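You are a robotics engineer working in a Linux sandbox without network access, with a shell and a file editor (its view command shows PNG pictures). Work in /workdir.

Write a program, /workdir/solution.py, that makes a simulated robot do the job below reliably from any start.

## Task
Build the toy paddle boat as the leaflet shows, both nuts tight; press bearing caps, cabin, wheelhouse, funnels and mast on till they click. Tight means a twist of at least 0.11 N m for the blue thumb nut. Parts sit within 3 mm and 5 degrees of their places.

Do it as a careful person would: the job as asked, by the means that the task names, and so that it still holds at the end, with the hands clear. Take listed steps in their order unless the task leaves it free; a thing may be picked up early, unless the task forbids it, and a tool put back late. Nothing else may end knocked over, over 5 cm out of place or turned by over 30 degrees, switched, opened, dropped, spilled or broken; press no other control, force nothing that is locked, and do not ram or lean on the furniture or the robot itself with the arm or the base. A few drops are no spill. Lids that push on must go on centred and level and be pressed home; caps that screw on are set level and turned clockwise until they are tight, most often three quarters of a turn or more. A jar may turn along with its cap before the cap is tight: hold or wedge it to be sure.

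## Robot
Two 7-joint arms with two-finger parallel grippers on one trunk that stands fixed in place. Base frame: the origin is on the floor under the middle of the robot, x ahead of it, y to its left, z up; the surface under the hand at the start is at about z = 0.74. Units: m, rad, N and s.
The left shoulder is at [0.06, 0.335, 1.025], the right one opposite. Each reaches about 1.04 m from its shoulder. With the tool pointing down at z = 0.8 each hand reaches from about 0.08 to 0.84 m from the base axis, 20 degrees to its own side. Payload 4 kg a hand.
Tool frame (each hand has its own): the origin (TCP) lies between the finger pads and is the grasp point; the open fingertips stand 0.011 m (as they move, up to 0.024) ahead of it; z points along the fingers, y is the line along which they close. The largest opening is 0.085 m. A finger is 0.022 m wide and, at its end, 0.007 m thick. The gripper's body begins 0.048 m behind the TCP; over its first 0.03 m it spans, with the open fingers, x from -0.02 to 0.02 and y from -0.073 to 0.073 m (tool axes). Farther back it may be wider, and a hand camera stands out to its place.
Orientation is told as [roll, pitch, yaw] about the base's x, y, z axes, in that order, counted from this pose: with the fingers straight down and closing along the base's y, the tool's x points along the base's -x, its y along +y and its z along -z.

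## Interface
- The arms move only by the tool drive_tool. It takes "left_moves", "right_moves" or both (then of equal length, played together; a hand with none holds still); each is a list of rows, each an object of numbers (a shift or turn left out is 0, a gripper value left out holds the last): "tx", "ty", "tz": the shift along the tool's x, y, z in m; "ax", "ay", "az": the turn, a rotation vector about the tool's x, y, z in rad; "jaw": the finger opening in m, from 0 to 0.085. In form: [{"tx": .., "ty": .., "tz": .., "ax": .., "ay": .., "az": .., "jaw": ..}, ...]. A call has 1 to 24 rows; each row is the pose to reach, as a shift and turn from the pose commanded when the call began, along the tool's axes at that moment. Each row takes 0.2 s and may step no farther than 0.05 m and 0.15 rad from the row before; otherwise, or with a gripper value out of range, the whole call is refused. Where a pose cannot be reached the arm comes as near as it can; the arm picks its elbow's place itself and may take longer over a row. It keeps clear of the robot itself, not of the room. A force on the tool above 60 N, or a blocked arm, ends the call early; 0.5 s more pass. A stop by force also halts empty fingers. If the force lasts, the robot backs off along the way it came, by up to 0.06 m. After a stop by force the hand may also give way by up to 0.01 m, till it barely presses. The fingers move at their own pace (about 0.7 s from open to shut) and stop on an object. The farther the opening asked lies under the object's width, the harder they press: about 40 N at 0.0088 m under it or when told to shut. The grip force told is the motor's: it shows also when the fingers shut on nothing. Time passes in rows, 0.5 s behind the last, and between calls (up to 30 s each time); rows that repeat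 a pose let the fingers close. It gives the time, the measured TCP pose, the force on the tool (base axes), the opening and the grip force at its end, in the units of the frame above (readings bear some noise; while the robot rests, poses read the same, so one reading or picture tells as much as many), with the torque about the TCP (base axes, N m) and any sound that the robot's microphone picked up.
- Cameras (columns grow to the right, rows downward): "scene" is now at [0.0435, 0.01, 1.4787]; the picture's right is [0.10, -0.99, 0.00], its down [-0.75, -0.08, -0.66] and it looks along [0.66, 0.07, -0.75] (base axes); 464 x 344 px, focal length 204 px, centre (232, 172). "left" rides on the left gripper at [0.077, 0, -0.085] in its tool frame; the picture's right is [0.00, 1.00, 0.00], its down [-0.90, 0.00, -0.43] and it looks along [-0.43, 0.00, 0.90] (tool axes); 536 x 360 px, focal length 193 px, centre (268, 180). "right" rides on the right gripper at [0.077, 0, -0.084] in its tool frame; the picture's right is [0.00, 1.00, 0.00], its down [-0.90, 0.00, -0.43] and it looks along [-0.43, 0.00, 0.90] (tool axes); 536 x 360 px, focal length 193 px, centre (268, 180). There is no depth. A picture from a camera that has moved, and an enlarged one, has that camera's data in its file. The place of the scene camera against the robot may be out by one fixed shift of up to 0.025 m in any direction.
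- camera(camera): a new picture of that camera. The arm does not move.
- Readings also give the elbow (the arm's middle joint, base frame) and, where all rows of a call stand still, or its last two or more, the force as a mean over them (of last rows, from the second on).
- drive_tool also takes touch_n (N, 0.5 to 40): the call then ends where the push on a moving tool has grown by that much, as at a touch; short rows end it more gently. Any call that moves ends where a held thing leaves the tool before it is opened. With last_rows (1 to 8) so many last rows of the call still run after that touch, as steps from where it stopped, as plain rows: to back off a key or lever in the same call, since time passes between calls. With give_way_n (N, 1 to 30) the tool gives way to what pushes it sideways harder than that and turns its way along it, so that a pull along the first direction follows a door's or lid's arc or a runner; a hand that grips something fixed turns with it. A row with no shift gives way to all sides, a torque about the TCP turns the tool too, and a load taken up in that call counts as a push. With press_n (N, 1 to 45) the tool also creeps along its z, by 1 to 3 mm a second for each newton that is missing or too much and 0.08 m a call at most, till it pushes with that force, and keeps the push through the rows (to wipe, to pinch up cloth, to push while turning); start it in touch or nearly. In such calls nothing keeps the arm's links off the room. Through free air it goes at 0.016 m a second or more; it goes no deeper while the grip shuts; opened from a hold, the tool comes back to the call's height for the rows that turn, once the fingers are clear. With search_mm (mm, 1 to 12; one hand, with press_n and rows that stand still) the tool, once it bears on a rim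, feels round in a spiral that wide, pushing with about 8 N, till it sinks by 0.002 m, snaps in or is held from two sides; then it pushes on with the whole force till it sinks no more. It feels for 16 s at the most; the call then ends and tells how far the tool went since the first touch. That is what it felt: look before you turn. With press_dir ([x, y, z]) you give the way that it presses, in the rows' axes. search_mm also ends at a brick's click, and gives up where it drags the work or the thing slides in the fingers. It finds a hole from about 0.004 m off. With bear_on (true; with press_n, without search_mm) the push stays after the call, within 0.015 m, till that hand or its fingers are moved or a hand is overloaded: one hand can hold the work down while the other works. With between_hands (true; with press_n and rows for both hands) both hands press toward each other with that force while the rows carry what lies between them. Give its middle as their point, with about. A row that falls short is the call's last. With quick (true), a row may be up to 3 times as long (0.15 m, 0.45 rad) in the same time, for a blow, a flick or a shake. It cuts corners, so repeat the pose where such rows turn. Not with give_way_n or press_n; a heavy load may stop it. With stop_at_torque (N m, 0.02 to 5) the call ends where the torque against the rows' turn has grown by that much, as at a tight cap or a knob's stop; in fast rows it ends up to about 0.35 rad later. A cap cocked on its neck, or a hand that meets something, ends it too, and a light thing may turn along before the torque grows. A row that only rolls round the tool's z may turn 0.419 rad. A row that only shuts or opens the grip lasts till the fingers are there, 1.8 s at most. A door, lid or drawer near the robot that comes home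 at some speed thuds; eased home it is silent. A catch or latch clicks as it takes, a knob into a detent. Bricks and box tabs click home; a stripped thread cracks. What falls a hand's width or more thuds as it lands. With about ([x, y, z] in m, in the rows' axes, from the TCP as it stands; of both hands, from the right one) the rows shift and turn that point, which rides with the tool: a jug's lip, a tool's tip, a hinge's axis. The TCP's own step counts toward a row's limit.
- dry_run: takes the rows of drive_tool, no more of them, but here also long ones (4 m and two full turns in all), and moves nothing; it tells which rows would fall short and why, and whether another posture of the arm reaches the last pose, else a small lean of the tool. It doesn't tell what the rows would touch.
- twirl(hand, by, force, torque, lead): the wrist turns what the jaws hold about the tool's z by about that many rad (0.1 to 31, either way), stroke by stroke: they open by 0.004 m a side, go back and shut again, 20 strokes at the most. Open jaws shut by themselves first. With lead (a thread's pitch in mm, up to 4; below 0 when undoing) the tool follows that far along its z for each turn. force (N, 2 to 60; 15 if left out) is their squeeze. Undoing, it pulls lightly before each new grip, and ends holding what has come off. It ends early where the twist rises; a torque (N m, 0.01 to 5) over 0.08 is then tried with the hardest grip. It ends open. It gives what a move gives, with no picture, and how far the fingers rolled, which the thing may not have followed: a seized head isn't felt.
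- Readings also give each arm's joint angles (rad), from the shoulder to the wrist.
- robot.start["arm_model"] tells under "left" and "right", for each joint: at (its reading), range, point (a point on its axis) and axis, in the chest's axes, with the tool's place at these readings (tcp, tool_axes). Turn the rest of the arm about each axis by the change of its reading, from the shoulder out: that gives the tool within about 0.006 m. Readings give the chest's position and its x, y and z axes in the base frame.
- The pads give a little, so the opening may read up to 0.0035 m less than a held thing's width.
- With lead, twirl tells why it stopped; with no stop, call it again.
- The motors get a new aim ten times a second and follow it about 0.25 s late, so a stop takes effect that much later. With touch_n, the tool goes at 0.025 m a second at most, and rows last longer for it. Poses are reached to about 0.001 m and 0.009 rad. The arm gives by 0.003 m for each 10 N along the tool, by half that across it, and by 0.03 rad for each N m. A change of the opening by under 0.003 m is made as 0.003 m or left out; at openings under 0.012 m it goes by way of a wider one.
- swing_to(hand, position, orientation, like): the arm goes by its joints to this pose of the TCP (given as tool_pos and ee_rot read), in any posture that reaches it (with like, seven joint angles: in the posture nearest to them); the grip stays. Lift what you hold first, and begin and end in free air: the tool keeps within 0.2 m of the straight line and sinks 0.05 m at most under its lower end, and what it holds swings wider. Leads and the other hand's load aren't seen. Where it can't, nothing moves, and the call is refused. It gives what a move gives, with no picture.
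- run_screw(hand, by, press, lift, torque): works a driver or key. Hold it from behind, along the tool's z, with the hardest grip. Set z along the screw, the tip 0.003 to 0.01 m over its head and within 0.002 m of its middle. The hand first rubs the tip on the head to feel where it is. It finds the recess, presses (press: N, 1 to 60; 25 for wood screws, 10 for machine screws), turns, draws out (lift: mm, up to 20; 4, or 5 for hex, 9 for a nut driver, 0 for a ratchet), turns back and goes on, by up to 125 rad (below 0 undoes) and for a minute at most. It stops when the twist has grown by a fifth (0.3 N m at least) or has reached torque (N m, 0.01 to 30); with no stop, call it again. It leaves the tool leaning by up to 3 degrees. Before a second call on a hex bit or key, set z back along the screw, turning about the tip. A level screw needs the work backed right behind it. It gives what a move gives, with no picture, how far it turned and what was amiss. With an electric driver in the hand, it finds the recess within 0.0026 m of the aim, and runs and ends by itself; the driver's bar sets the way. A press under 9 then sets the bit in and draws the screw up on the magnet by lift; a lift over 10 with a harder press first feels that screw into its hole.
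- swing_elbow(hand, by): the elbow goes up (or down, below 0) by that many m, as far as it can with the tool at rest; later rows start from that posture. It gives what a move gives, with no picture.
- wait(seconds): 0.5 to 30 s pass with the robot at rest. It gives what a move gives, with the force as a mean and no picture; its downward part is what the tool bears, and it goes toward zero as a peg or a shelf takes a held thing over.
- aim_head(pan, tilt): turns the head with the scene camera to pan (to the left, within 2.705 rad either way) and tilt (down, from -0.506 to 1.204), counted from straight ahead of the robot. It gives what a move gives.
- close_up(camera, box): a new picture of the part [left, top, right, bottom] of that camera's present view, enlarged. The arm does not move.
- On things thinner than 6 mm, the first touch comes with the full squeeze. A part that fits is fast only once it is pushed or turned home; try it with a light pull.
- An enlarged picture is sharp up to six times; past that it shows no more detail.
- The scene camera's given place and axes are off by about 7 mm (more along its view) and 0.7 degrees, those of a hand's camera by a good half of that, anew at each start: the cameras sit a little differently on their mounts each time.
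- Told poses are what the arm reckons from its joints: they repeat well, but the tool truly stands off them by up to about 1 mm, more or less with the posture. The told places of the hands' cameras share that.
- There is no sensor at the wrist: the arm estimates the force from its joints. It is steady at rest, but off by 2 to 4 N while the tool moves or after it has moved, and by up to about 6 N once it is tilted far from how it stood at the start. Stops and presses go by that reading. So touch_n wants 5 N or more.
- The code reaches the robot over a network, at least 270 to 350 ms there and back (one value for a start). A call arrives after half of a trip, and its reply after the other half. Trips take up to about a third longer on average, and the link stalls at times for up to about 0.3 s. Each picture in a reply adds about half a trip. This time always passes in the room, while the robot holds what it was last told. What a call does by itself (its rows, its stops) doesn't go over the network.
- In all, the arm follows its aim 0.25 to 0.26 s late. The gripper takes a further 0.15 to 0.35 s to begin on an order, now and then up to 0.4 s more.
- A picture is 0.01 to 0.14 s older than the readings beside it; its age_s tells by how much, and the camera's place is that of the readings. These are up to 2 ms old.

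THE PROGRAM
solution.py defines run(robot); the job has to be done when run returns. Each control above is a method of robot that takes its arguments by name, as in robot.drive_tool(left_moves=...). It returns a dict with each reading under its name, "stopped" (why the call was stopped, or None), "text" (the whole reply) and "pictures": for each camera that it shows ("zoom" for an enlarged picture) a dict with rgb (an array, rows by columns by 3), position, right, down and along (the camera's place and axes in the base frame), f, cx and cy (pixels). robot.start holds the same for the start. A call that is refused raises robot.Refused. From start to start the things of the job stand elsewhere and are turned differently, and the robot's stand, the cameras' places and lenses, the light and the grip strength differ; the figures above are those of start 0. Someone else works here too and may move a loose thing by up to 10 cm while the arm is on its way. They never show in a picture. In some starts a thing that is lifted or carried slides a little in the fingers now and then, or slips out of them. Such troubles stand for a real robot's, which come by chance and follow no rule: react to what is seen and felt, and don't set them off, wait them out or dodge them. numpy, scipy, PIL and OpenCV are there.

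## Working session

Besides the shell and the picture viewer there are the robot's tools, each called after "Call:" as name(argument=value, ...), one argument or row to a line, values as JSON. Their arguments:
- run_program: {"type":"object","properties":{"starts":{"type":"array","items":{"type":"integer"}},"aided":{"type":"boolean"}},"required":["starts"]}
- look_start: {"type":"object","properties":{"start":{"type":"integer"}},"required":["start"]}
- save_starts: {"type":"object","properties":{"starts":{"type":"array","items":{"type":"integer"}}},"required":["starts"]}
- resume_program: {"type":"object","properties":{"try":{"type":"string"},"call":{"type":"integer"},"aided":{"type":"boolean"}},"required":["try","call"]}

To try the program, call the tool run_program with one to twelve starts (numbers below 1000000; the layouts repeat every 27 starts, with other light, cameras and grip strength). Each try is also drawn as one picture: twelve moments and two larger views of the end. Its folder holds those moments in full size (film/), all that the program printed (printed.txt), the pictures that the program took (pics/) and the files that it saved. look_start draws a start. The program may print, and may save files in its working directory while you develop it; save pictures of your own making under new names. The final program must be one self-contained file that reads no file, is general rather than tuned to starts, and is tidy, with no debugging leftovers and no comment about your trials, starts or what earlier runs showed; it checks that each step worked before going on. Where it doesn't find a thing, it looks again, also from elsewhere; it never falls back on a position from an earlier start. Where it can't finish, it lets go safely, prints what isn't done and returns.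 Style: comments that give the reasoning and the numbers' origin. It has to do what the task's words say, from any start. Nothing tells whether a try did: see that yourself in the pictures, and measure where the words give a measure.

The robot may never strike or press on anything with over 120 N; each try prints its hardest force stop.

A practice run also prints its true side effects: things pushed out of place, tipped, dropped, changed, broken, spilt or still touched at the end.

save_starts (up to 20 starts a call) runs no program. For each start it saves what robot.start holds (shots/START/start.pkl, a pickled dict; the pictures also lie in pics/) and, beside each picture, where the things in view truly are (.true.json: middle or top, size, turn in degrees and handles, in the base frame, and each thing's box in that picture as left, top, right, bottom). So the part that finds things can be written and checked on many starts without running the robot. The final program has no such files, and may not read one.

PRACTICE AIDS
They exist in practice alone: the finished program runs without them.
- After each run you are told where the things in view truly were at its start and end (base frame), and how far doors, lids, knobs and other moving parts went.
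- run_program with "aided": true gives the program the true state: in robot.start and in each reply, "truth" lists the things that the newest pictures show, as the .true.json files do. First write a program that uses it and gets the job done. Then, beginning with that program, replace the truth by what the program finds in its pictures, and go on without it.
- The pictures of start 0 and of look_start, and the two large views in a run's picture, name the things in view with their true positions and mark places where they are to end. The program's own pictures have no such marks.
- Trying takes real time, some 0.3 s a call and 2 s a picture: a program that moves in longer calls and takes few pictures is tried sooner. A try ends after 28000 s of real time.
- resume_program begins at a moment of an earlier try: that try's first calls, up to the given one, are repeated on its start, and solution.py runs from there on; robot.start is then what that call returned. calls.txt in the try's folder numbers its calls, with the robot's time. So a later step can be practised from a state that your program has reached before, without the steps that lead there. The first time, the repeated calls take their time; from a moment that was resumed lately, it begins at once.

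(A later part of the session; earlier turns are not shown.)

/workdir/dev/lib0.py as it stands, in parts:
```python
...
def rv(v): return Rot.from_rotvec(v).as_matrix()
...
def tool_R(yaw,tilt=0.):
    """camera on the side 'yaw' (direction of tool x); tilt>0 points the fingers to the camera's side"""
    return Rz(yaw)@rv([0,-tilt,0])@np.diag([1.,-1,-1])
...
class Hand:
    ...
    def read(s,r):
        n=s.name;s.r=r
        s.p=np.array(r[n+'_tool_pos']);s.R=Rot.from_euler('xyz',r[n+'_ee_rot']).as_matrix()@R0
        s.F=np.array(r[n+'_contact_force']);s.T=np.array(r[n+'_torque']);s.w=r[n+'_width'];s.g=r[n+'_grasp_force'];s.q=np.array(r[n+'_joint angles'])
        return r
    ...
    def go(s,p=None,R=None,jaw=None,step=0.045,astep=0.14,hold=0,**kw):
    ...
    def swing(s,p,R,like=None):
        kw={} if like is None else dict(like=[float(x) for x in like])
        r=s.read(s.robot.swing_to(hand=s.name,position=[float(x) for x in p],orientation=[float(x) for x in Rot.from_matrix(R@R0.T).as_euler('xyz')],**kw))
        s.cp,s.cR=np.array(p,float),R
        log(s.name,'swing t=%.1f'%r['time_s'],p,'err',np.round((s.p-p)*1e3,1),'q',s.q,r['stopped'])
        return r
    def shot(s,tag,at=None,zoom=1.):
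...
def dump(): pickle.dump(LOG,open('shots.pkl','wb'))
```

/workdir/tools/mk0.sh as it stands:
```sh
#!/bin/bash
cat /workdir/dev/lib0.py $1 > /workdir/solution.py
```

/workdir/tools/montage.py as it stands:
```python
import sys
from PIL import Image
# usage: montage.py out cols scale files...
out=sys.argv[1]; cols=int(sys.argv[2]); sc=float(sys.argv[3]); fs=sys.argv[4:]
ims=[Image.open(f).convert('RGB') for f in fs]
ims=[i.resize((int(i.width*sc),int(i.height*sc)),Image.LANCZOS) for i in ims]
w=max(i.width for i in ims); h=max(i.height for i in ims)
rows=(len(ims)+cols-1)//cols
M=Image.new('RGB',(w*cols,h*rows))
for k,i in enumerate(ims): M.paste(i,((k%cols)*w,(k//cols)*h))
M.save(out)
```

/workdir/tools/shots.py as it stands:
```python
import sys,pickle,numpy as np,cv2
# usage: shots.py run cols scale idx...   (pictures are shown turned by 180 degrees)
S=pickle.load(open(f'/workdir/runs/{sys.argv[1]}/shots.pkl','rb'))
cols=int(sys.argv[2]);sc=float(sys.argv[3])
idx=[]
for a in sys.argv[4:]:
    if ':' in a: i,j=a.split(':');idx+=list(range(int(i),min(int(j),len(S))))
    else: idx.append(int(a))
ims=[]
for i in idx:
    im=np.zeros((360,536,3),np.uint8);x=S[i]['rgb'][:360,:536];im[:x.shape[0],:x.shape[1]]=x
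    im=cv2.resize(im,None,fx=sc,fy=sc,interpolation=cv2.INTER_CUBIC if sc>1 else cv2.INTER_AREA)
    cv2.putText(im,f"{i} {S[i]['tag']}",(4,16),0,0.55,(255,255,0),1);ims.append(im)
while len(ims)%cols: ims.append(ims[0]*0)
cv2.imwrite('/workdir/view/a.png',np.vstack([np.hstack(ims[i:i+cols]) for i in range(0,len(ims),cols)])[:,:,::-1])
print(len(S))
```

View /workdir/view/a.png

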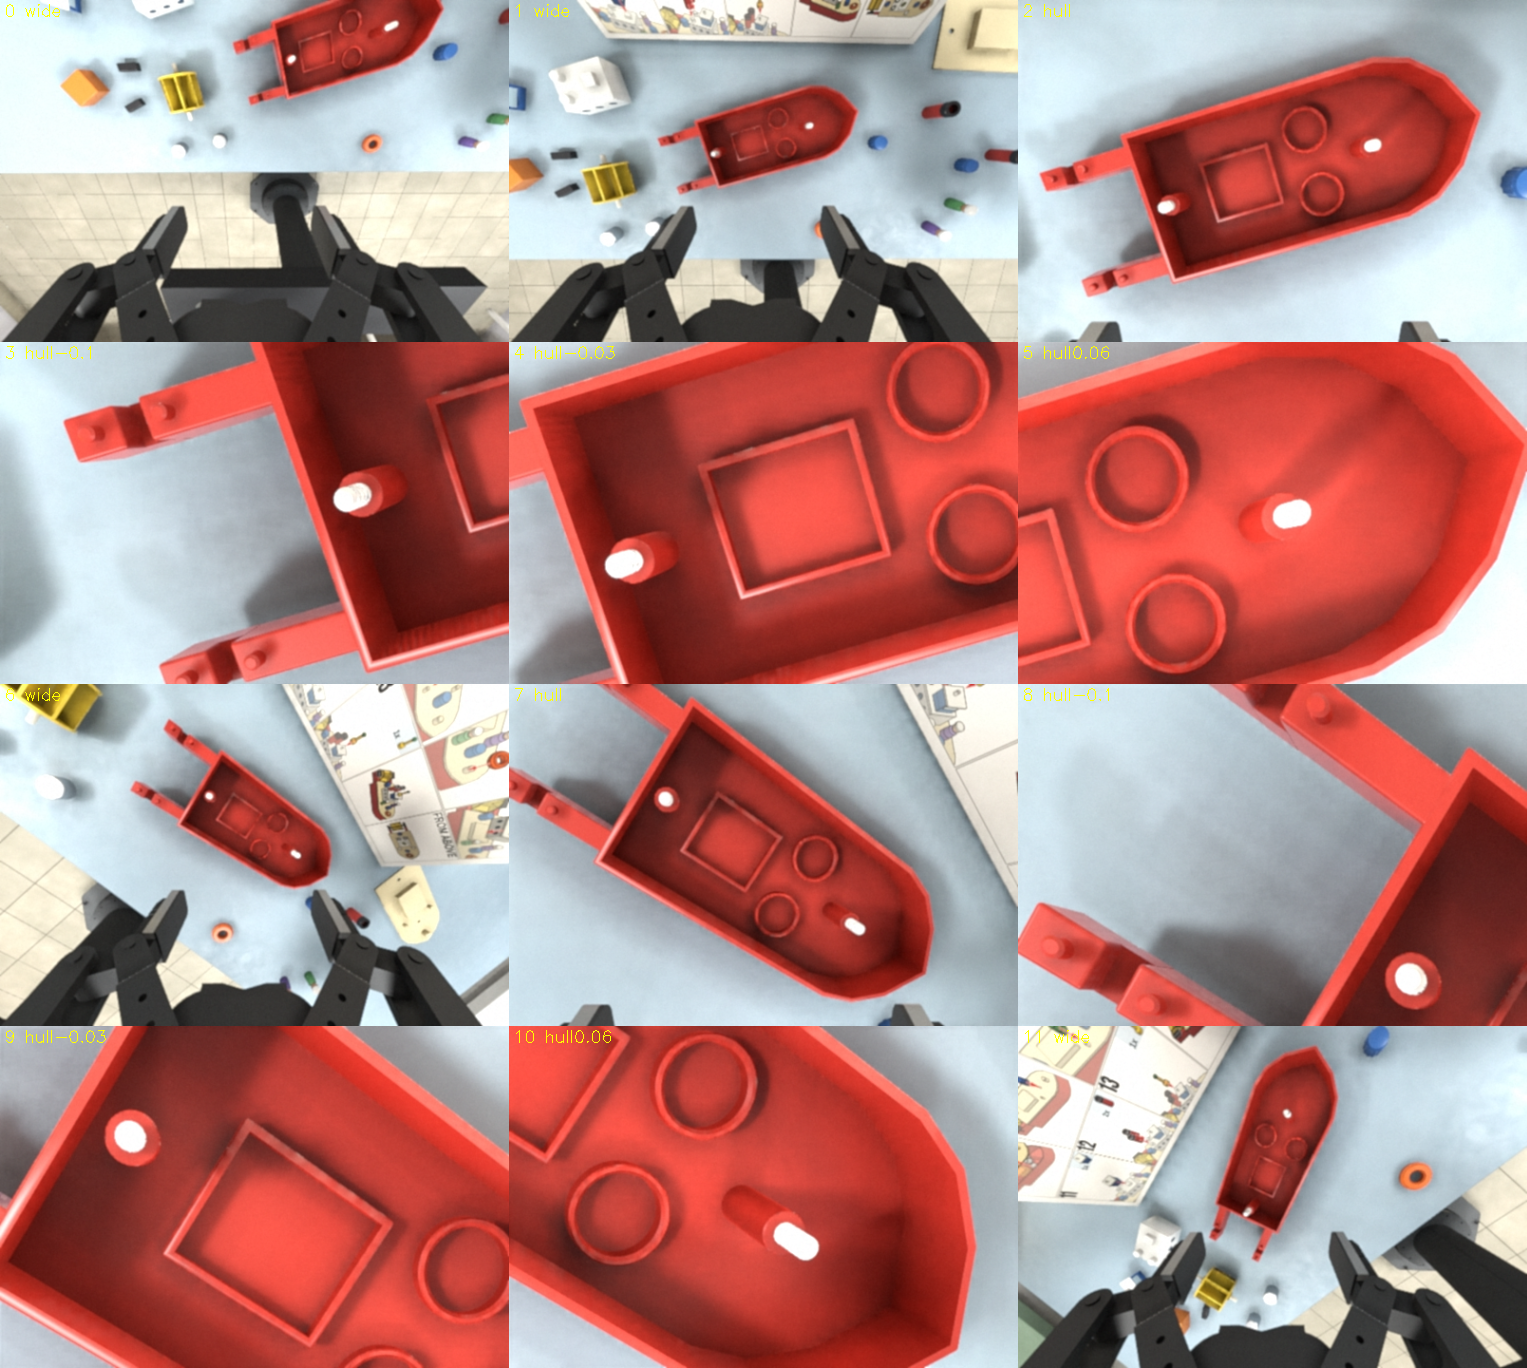

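```bash
cd /workdir; cat > dev/e2.py <<'EOF'
def run(robot):
    L,Rr=Hand(robot,'left'),Hand(robot,'right')
    T=robot.start['truth']
    def get(n,k=0): return [t for t in T if t['name']==n][k]
    def view(H,at,dist,R,above=0.18):
        a=0.444-above
        H.go(np.array(at)-R@(np.array([-np.sin(a),0,np.cos(a)])*dist+[.077,0,-.084]),R,hold=3)
        H.read(robot.wait(seconds=0.5))
    def fingers(H):
        for w in(0.085,0.06,0.035,0.015):
            H.go(jaw=w,hold=5)
            H.shot('fw%g'%w)
            for sgn in(-1,1):
                H.shot('f%g'%w,H.p+H.R@[0,sgn*(w/2+0.003),0.003],4.5)
        H.go(jaw=0.085,hold=3)
    try:
        Rr.swing([0.45,-0.45,1.0],tool_R(np.pi-.3,0))
        sets={L:['red boat hull','steel ballast weight','orange float block','yellow paddle wheel','black bearing cap','white cabin','blue wheelhouse'],
              Rr:['cream deck','green sailor','orange life ring','blue thumb nut','red funnel','yellow mast']}
        for H in(L,Rr):
            sg=1 if H is L else -1
            for yaw,tilt in((np.pi+sg*0.4,-0.6),(sg*1.5*np.pi,0.),(0,0.35)):
                first=True
                for n in sets[H]:
                    try:t=get(n)
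                    except IndexError: continue
                    at=np.array(t['centre']);big=t['size'][0]>0.1
                    R=tool_R(yaw,tilt) if tilt else rv([0,-0.45,0])@tool_R(yaw,0)
                    if first: H.go([0.6,0.25*sg,1.0]);H.go(R=R);first=False
                    view(H,at,0.25 if big or not tilt else 0.22,R)
                    H.shot('wide')
                    if big:
                        y=np.radians(t['yaw']);ax=np.array([np.cos(y),np.sin(y),0])
                        H.shot(n,at,2.2)
                        for k in(-0.1,-0.03,0.06): H.shot(n,at+ax*k,5)
                    else: H.shot(n,at,6 if max(t['size'])<0.05 else 4)
            H.go([0.72,0.55*sg,0.98],tool_R(0,0.1),hold=2)
            fingers(H)
            H.go([0.45,0.5*sg,1.0])
    finally: dump()
EOF
tools/mk0.sh dev/e2.py; cat shots/3/pics/000_scene.true.json | python3 -c "import json,sys;print([t['name'] for t in json.load(sys.stdin)['things']])"; python3 tools/montage.py view/a.png 4 0.7 shots/{1,2,3,4,5,6,7,8}/pics/000_{left,right}.png
```

```text
['red boat hull', 'steel ballast weight', 'steel ballast weight', 'orange float block', 'yellow paddle wheel', 'cream deck', 'green sailor', 'purple sailor', 'orange life ring', 'black bearing cap', 'blue thumb nut', 'blue thumb nut', 'white cabin', 'red funnel', 'red funnel', 'yellow mast']
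```

View /workdir/view/a.png

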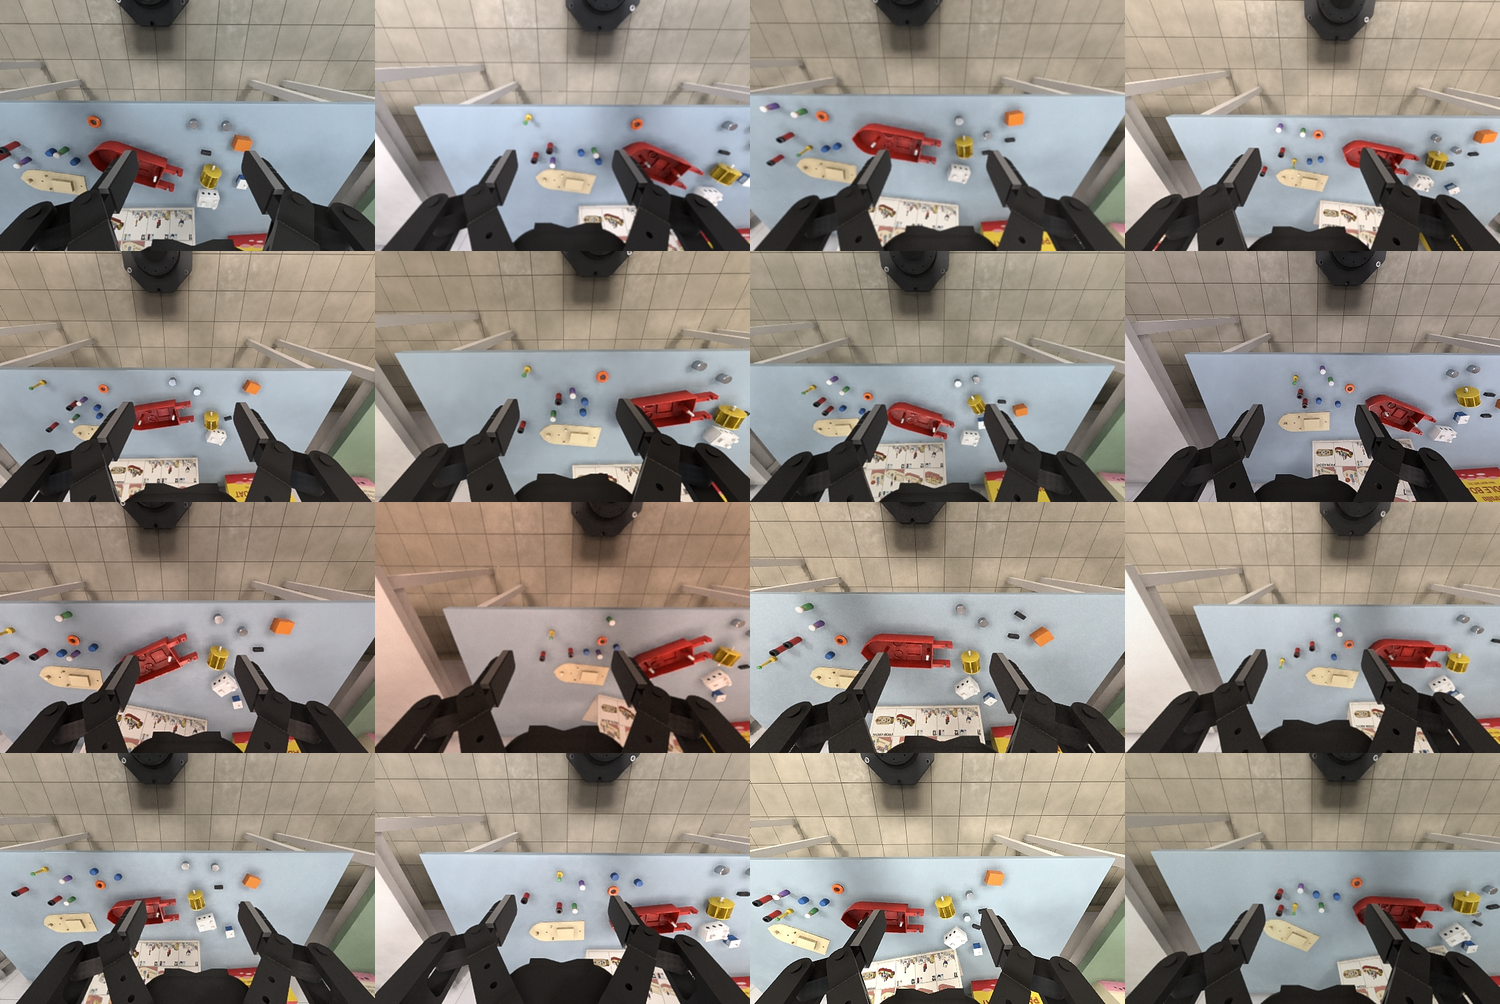

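```bash
cd /workdir; sed -i "s/    T=robot.start\['truth'\]/    T=robot.start['truth']+[dict(name='blue wheelhouse',centre=[0.751,0.448,0.757],size=[.032,.038,.035],yaw=-97)]/" dev/e2.py; tools/mk0.sh dev/e2.py
```

```text
(no output)
```

Call:
run_program(
  starts=[3],
  aided=true,
)

```text
start 3: the program ran to its end; ended at 272 s after 225 calls; force stops 0; side effects: none; picture: runs/007_start3/film.png
truly, at the start (base frame, m): red boat hull middle [0.699, 0.085, 0.767], turned -79.0 degrees; steel ballast weight middle [0.558, 0.145, 0.75], turned -74.0 degrees; steel ballast weight middle [0.596, 0.228, 0.75], turned -88.0 degrees; orange float block middle [0.576, 0.415, 0.754], turned -109.0 degrees; yellow paddle wheel middle [0.717, 0.287, 0.766], turned -86.0 degrees; cream deck middle [0.821, -0.189, 0.747], turned -96.0 degrees; green sailor middle [0.719, -0.24, 0.758], turned -126.0 degrees; purple sailor middle [0.636, -0.183, 0.758], turned -89.0 degrees; orange life ring middle [0.591, -0.101, 0.745], turned -124.0 degrees; black bearing cap middle [0.726, 0.357, 0.746], turned -68.0 degrees; blue thumb nut middle [0.714, -0.148, 0.749], turned -92.0 degrees; blue thumb nut middle [0.673, -0.145, 0.749], turned -93.0 degrees; white cabin middle [0.812, 0.315, 0.761], turned -108.0 degrees; red funnel middle [0.655, -0.223, 0.759], turned -88.0 degrees; red funnel middle [0.764, -0.343, 0.759], turned -53.0 degrees; yellow mast middle [0.568, -0.305, 0.763], turned -103.0 degrees
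truly, at the end (base frame, m): red boat hull middle [0.699, 0.085, 0.767], turned -79.0 degrees; steel ballast weight middle [0.558, 0.145, 0.75], turned -74.0 degrees; steel ballast weight middle [0.596, 0.228, 0.75], turned -88.0 degrees; orange float block middle [0.576, 0.415, 0.754], turned -109.0 degrees; yellow paddle wheel middle [0.717, 0.287, 0.766], turned -86.0 degrees; cream deck middle [0.821, -0.189, 0.747], turned -96.0 degrees; purple sailor middle [0.636, -0.183, 0.758], turned -89.0 degrees; orange life ring middle [0.591, -0.101, 0.745], turned -124.0 degrees; black bearing cap middle [0.688, 0.422, 0.746], turned -90.0 degrees; black bearing cap middle [0.726, 0.357, 0.746], turned -68.0 degrees; blue thumb nut middle [0.673, -0.145, 0.749], turned -93.0 degrees; white cabin middle [0.812, 0.315, 0.761], turned -108.0 degrees; blue wheelhouse middle [0.751, 0.448, 0.757], turned -97.0 degrees; red funnel middle [0.655, -0.223, 0.759], turned -88.0 degrees; red funnel middle [0.764, -0.343, 0.759], turned -53.0 degrees; yellow mast middle [0.568, -0.305, 0.763], turned -103.0 degrees
```

```bash
cd /workdir; cut -c1-120 runs/007_start3/log.txt | head -30; python3 -c "
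import pickle
S=pickle.load(open('runs/007_start3/shots.pkl','rb'))
print([(i,s['tag']) for i,s in enumerate(S)])"
```

```text
right swing t=3.0 [0.45, -0.45, 1.0] err [ 0.  -0.2 -0.7] q [-1.127  0.702 -1.443  1.653  0.703  1.426  2.44 ] None
left go t=4.9 [0.6  0.25 1.  ] err [ 0.1 -0.3 -0.4] [0. 3. 0.] F [-1.  -1.   0.5] T [ 0.22  0.   -0.02] w 0.0851 0.1 q [
left go t=7.0 [0.6  0.25 1.  ] err [ 0.2 -0.1  0.5] [-2. -1.  2.] F [-1.6 -1.9 -0.2] T [ 0.26 -0.25  0.01] w 0.0851 0.0 
left go t=9.5 [0.6261 0.0542 0.9035] err [ 0.1 -0.7  0. ] [ 2. -0.  1.] F [-2.7 -1.   0.7] T [ 0.22 -0.3   0.11] w 0.085
left go t=15.6 [0.5061 0.1231 0.867 ] err [ 0.5  0.3 -0. ] [ 0. -1.  0.] F [-0.1 -2.2  1. ] T [ 0.36 -0.04  0.16] w 0.08
left go t=21.0 [0.5241 0.3931 0.871 ] err [0.3 0.5 0.7] [-0.  1.  0.] F [-1.9 -2.   1.5] T [ 0.34 -0.19  0.06] w 0.0851 
left go t=26.8 [0.6651 0.2651 0.883 ] err [ 0.1 -0.4  0.6] [1. 2. 1.] F [-2.  -1.7  0.4] T [ 0.25 -0.18  0.1 ] w 0.0851 
left go t=31.2 [0.6741 0.3351 0.863 ] err [-0.   0.4  0.7] [-0.  1.  0.] F [-1.8 -1.7  0.1] T [ 0.25 -0.26  0.01] w 0.08
left go t=35.7 [0.7601 0.2931 0.878 ] err [-0.1  0.2  0.9] [1. 2. 1.] F [-3.3 -1.4 -0.8] T [ 0.24 -0.49 -0.08] w 0.0851 
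left go t=40.3 [0.6991 0.4261 0.874 ] err [-0.5 -0.2 -0.1] [-0.  1.  0.] F [-1.7 -0.9  0.2] T [ 0.24 -0.25 -0.01] w 0.08
left go t=45.0 [0.6  0.25 1.  ] err [-0.8 -1.   0.2] [1. 0. 1.] F [-1.5 -2.6  1. ] T [ 0.36 -0.11  0.09] w 0.0851 0.0 q 
left go t=47.6 [0.6  0.25 1.  ] err [-0.2 -0.2  0.3] [-2. -0.  3.] F [-1.7 -1.9 -0.6] T [ 0.24 -0.22  0.13] w 0.0851 0.1
left go t=50.1 [0.6306 0.0968 0.9087] err [ 0.2  0.  -0.1] [-0.  0.  1.] F [-1.3 -1.7  1.2] T [ 0.27 -0.1   0.07] w 0.08
left go t=56.4 [0.4896 0.1568 0.8917] err [ 0.3  0.1 -0.1] [-0.  0.  1.] F [-1.7 -1.1 -1. ] T [ 0.29 -0.34  0.  ] w 0.08
left go t=61.8 [0.5076 0.4268 0.8957] err [-0.1  0.4 -0.1] [-0.  1.  0.] F [-1.1 -2.5 -1.9] T [ 0.4  -0.32  0.05] w 0.08
left go t=66.5 [0.6486 0.2988 0.9077] err [ 0.2 -0.6  0.2] [-0.  1.  0.] F [-1.1 -2.1 -0.3] T [ 0.32 -0.24  0.14] w 0.08
left go t=70.8 [0.6576 0.3688 0.8877] err [0.2 0.1 0. ] [-0.  1.  0.] F [-2.5 -2.4 -2. ] T [ 0.43 -0.53  0.  ] w 0.0851 
left go t=75.3 [0.7436 0.3268 0.9027] err [-0.1 -0.1  0.5] [-0.  1.  0.] F [-1.  -2.8 -1.3] T [ 0.41 -0.16  0.1 ] w 0.08
left go t=80.0 [0.6826 0.4598 0.8987] err [ 0.2 -0.3 -0.1] [-0.  1.  0.] F [-0.6 -2.3  0. ] T [ 0.38 -0.15  0.15] w 0.08
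left go t=84.4 [0.6  0.25 1.  ] err [-0.6 -0.1  0.8] [ 2. -1.  2.] F [-1.8 -1.4  0.3] T [ 0.28 -0.24  0.08] w 0.0851 0.0
left go t=87.7 [0.6  0.25 1.  ] err [ 0.2  0.2 -0.3] [ 2. -4.  0.] F [ 0.2 -1.7 -0.7] T [0.37 0.1  0.02] w 0.0851 0.0 q 
left go t=90.1 [0.634  0.085  0.9108] err [ 0.4 -0.2 -0.1] [ 2. -3. -1.] F [-1.6 -2.  -1.5] T [ 0.3  -0.35  0.11] w 0.08
left go t=96.3 [0.4956 0.145  0.8639] err [0.1 0.  0.4] [ 2. -3. -1.] F [-0.9 -2.7 -0.7] T [ 0.42 -0.17  0.21] w 0.0851 
left go t=101.5 [0.5136 0.415  0.8679] err [ 0.2  0.3 -0.1] [ 2. -1. -1.] F [-1.  -2.9 -1.2] T [ 0.33 -0.27  0.15] w 0.0
left go t=106.3 [0.6546 0.287  0.8799] err [-0.1  0.1  0.1] [ 2. -1. -1.] F [-1.3 -0.9 -1. ] T [ 0.18 -0.11  0.02] w 0.0
left go t=110.5 [0.6636 0.357  0.8599] err [0.1 0.1 0.4] [ 2. -1. -1.] F [-1.1 -1.2 -0.2] T [ 0.28 -0.14  0.05] w 0.0851
left go t=114.9 [0.7496 0.315  0.8749] err [ 0.1 -0.2  0.1] [ 2. -1. -1.] F [-0.5 -1.6  0. ] T [ 0.27 -0.05  0.21] w 0.0
left go t=119.6 [0.6886 0.448  0.8709] err [-0.2  0.3  0.2] [ 2. -3. -1.] F [-0.9 -1.8 -0.9] T [ 0.31 -0.17  0.11] w 0.0
left go t=124.4 [0.72 0.55 0.98] err [-0.4 -0.6  0.1] [-2. -3. -2.] F [-0.8 -1.5 -0.5] T [ 0.29 -0.14  0.1 ] w 0.0851 0.
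left go t=126.4 [0.72 0.55 0.98] err [-0.4 -0.6  0. ] [-2. -5. -2.] F [-0.8 -1.5 -0.5] T [ 0.3  -0.14  0.11] w 0.0851 0.
[(0, 'wide'), (1, 'red boat hull'), (2, 'red boat hull'), (3, 'red boat hull'), (4, 'red boat hull'), (5, 'wide'), (6, 'steel ballast weight'), (7, 'wide'), (8, 'orange float block'), (9, 'wide'), (10, 'yellow paddle wheel'), (11, 'wide'), (12, 'black bearing cap'), (13, 'wide'), (14, 'white cabin'), (15, 'wide'), (16, 'blue wheelhouse'), (17, 'wide'), (18, 'red boat hull'), (19, 'red boat hull'), (20, 'red boat hull'), (21, 'red boat hull'), (22, 'wide'), (23, 'steel ballast weight'), (24, 'wide'), (25, 'orange float block'), (26, 'wide'), (27, 'yellow paddle wheel'), (28, 'wide'), (29, 'black bearing cap'), (30, 'wide'), (31, 'white cabin'), (32, 'wide'), (33, 'blue wheelhouse'), (34, 'wide'), (35, 'red boat hull'), (36, 'red boat hull'), (37, 'red boat hull'), (38, 'red boat hull'), (39, 'wide'), (40, 'steel ballast weight'), (41, 'wide'), (42, 'orange float block'), (43, 'wide'), (44, 'yellow paddle wheel'), (45, 'wide'), (46, 'black bearing cap'), (47, 'wide'), (48, 'white cabin'), (49, 'wide'), (50, 'blue wheelhouse'), (51, 'fw0.085'), (52, 'f0.085'), (53, 'f0.085'), (54, 'fw0.06'), (55, 'f0.06'), (56, 'f0.06'), (57, 'fw0.035'), (58, 'f0.035'), (59, 'f0.035'), (60, 'fw0.015'), (61, 'f0.015'), (62, 'f0.015'), (63, 'wide'), (64, 'cream deck'), (65, 'cream deck'), (66, 'cream deck'), (67, 'cream deck'), (68, 'wide'), (69, 'green sailor'), (70, 'wide'), (71, 'orange life ring'), (72, 'wide'), (73, 'blue thumb nut'), (74, 'wide'), (75, 'red funnel'), (76, 'wide'), (77, 'yellow mast'), (78, 'wide'), (79, 'cream deck'), (80, 'cream deck'), (81, 'cream deck'), (82, 'cream deck'), (83, 'wide'), (84, 'green sailor'), (85, 'wide'), (86, 'orange life ring'),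 (87, 'wide'), (88, 'blue thumb nut'), (89, 'wide'), (90, 'red funnel'), (91, 'wide'), (92, 'yellow mast'), (93, 'wide'), (94, 'cream deck'), (95, 'cream deck'), (96, 'cream deck'), (97, 'cream deck'), (98, 'wide'), (99, 'green sailor'), (100, 'wide'), (101, 'orange life ring'), (102, 'wide'), (103, 'blue thumb nut'), (104, 'wide'), (105, 'red funnel'), (106, 'wide'), (107, 'yellow mast'), (108, 'fw0.085'), (109, 'f0.085'), (110, 'f0.085'), (111, 'fw0.06'), (112, 'f0.06'), (113, 'f0.06'), (114, 'fw0.035'), (115, 'f0.035'), (116, 'f0.035'), (117, 'fw0.015'), (118, 'f0.015'), (119, 'f0.015')]
```

```bash
cd /workdir; python3 tools/shots.py 007_start3 3 0.9 6 23 40 8 25 42 10 27 44 12 29 46 14 31 48 16 33 50; cp view/a.png view/b.png;  python3 tools/shots.py 007_start3 3 0.9 64 79 94 69 84 99 71 86 101 73 88 103 75 90 105 77 92 107
```

```text
120
120
```

View /workdir/view/b.png

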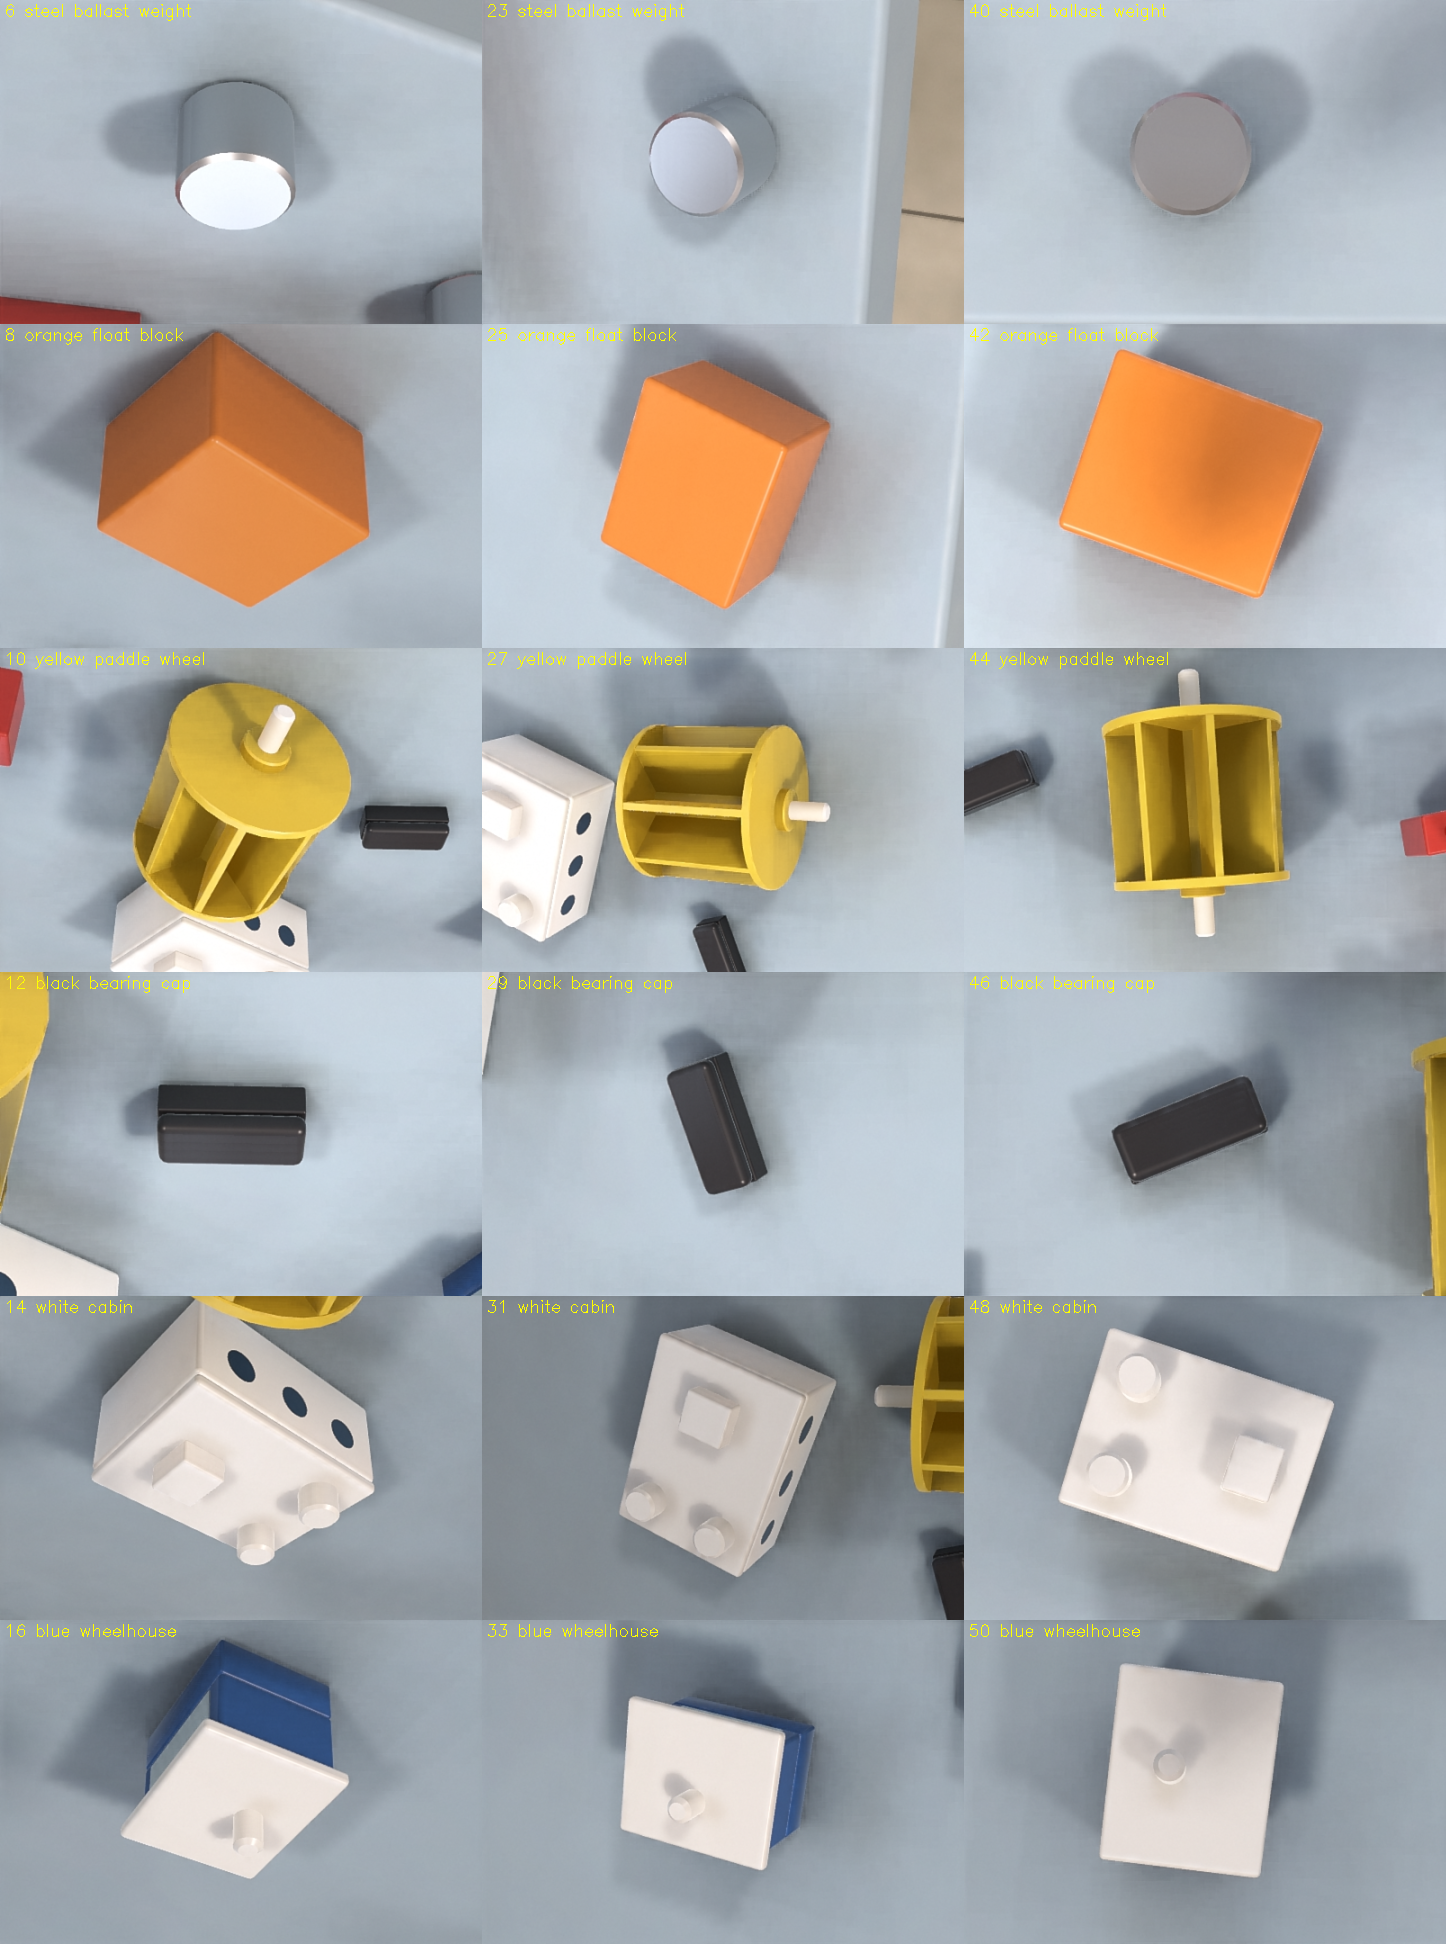

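View /workdir/view/a.png

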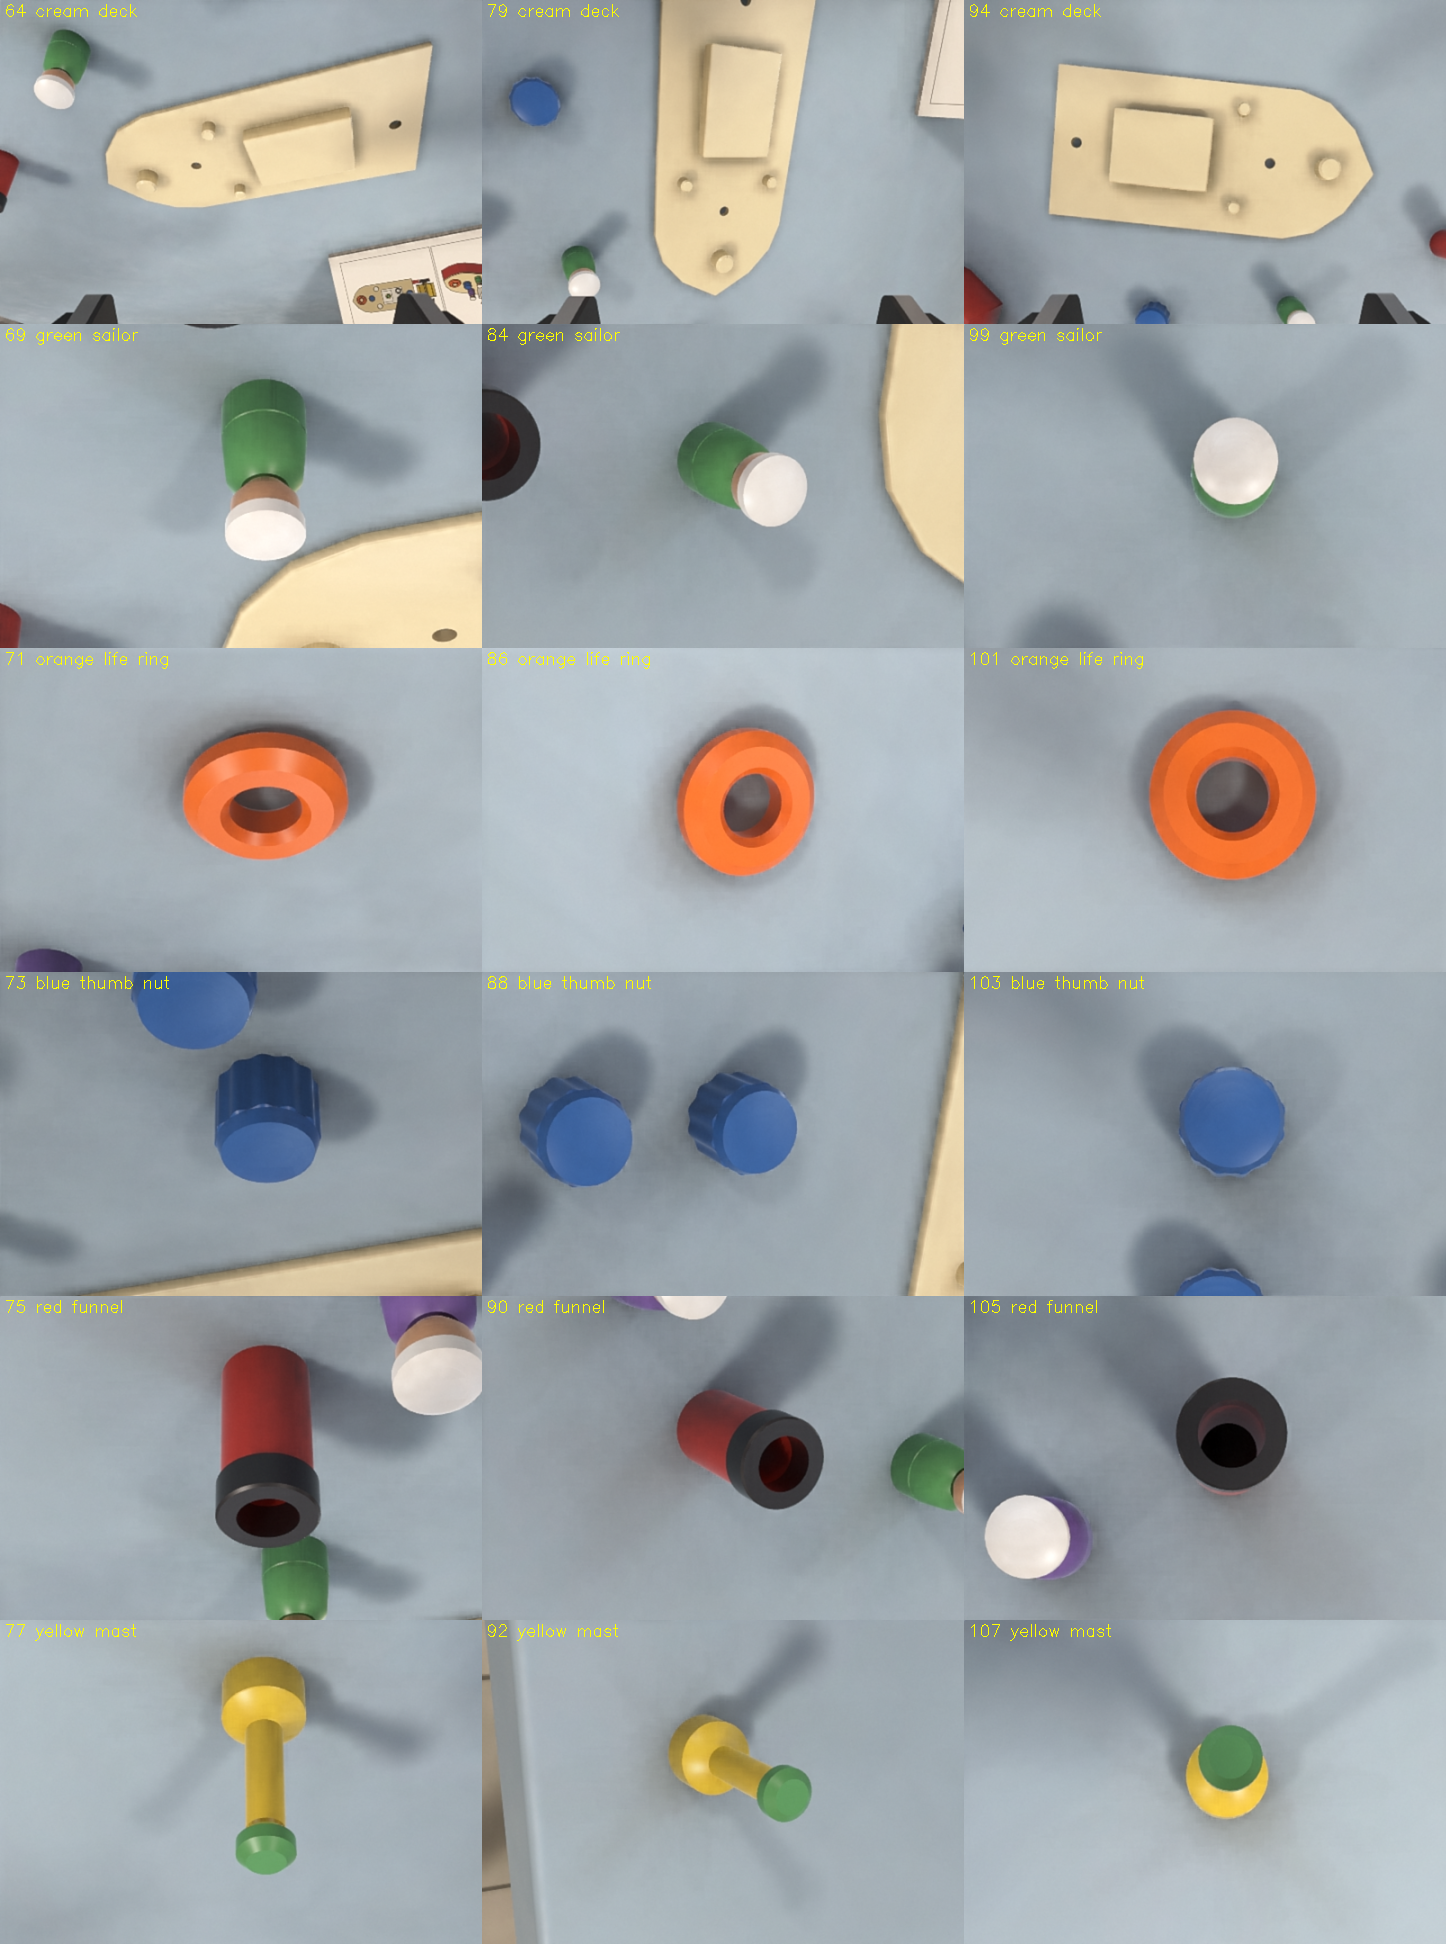

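```bash
cd /workdir; python3 tools/shots.py 007_start3 3 0.9 51:54 57:60 117:120 2 3 4
```

```text
120
```

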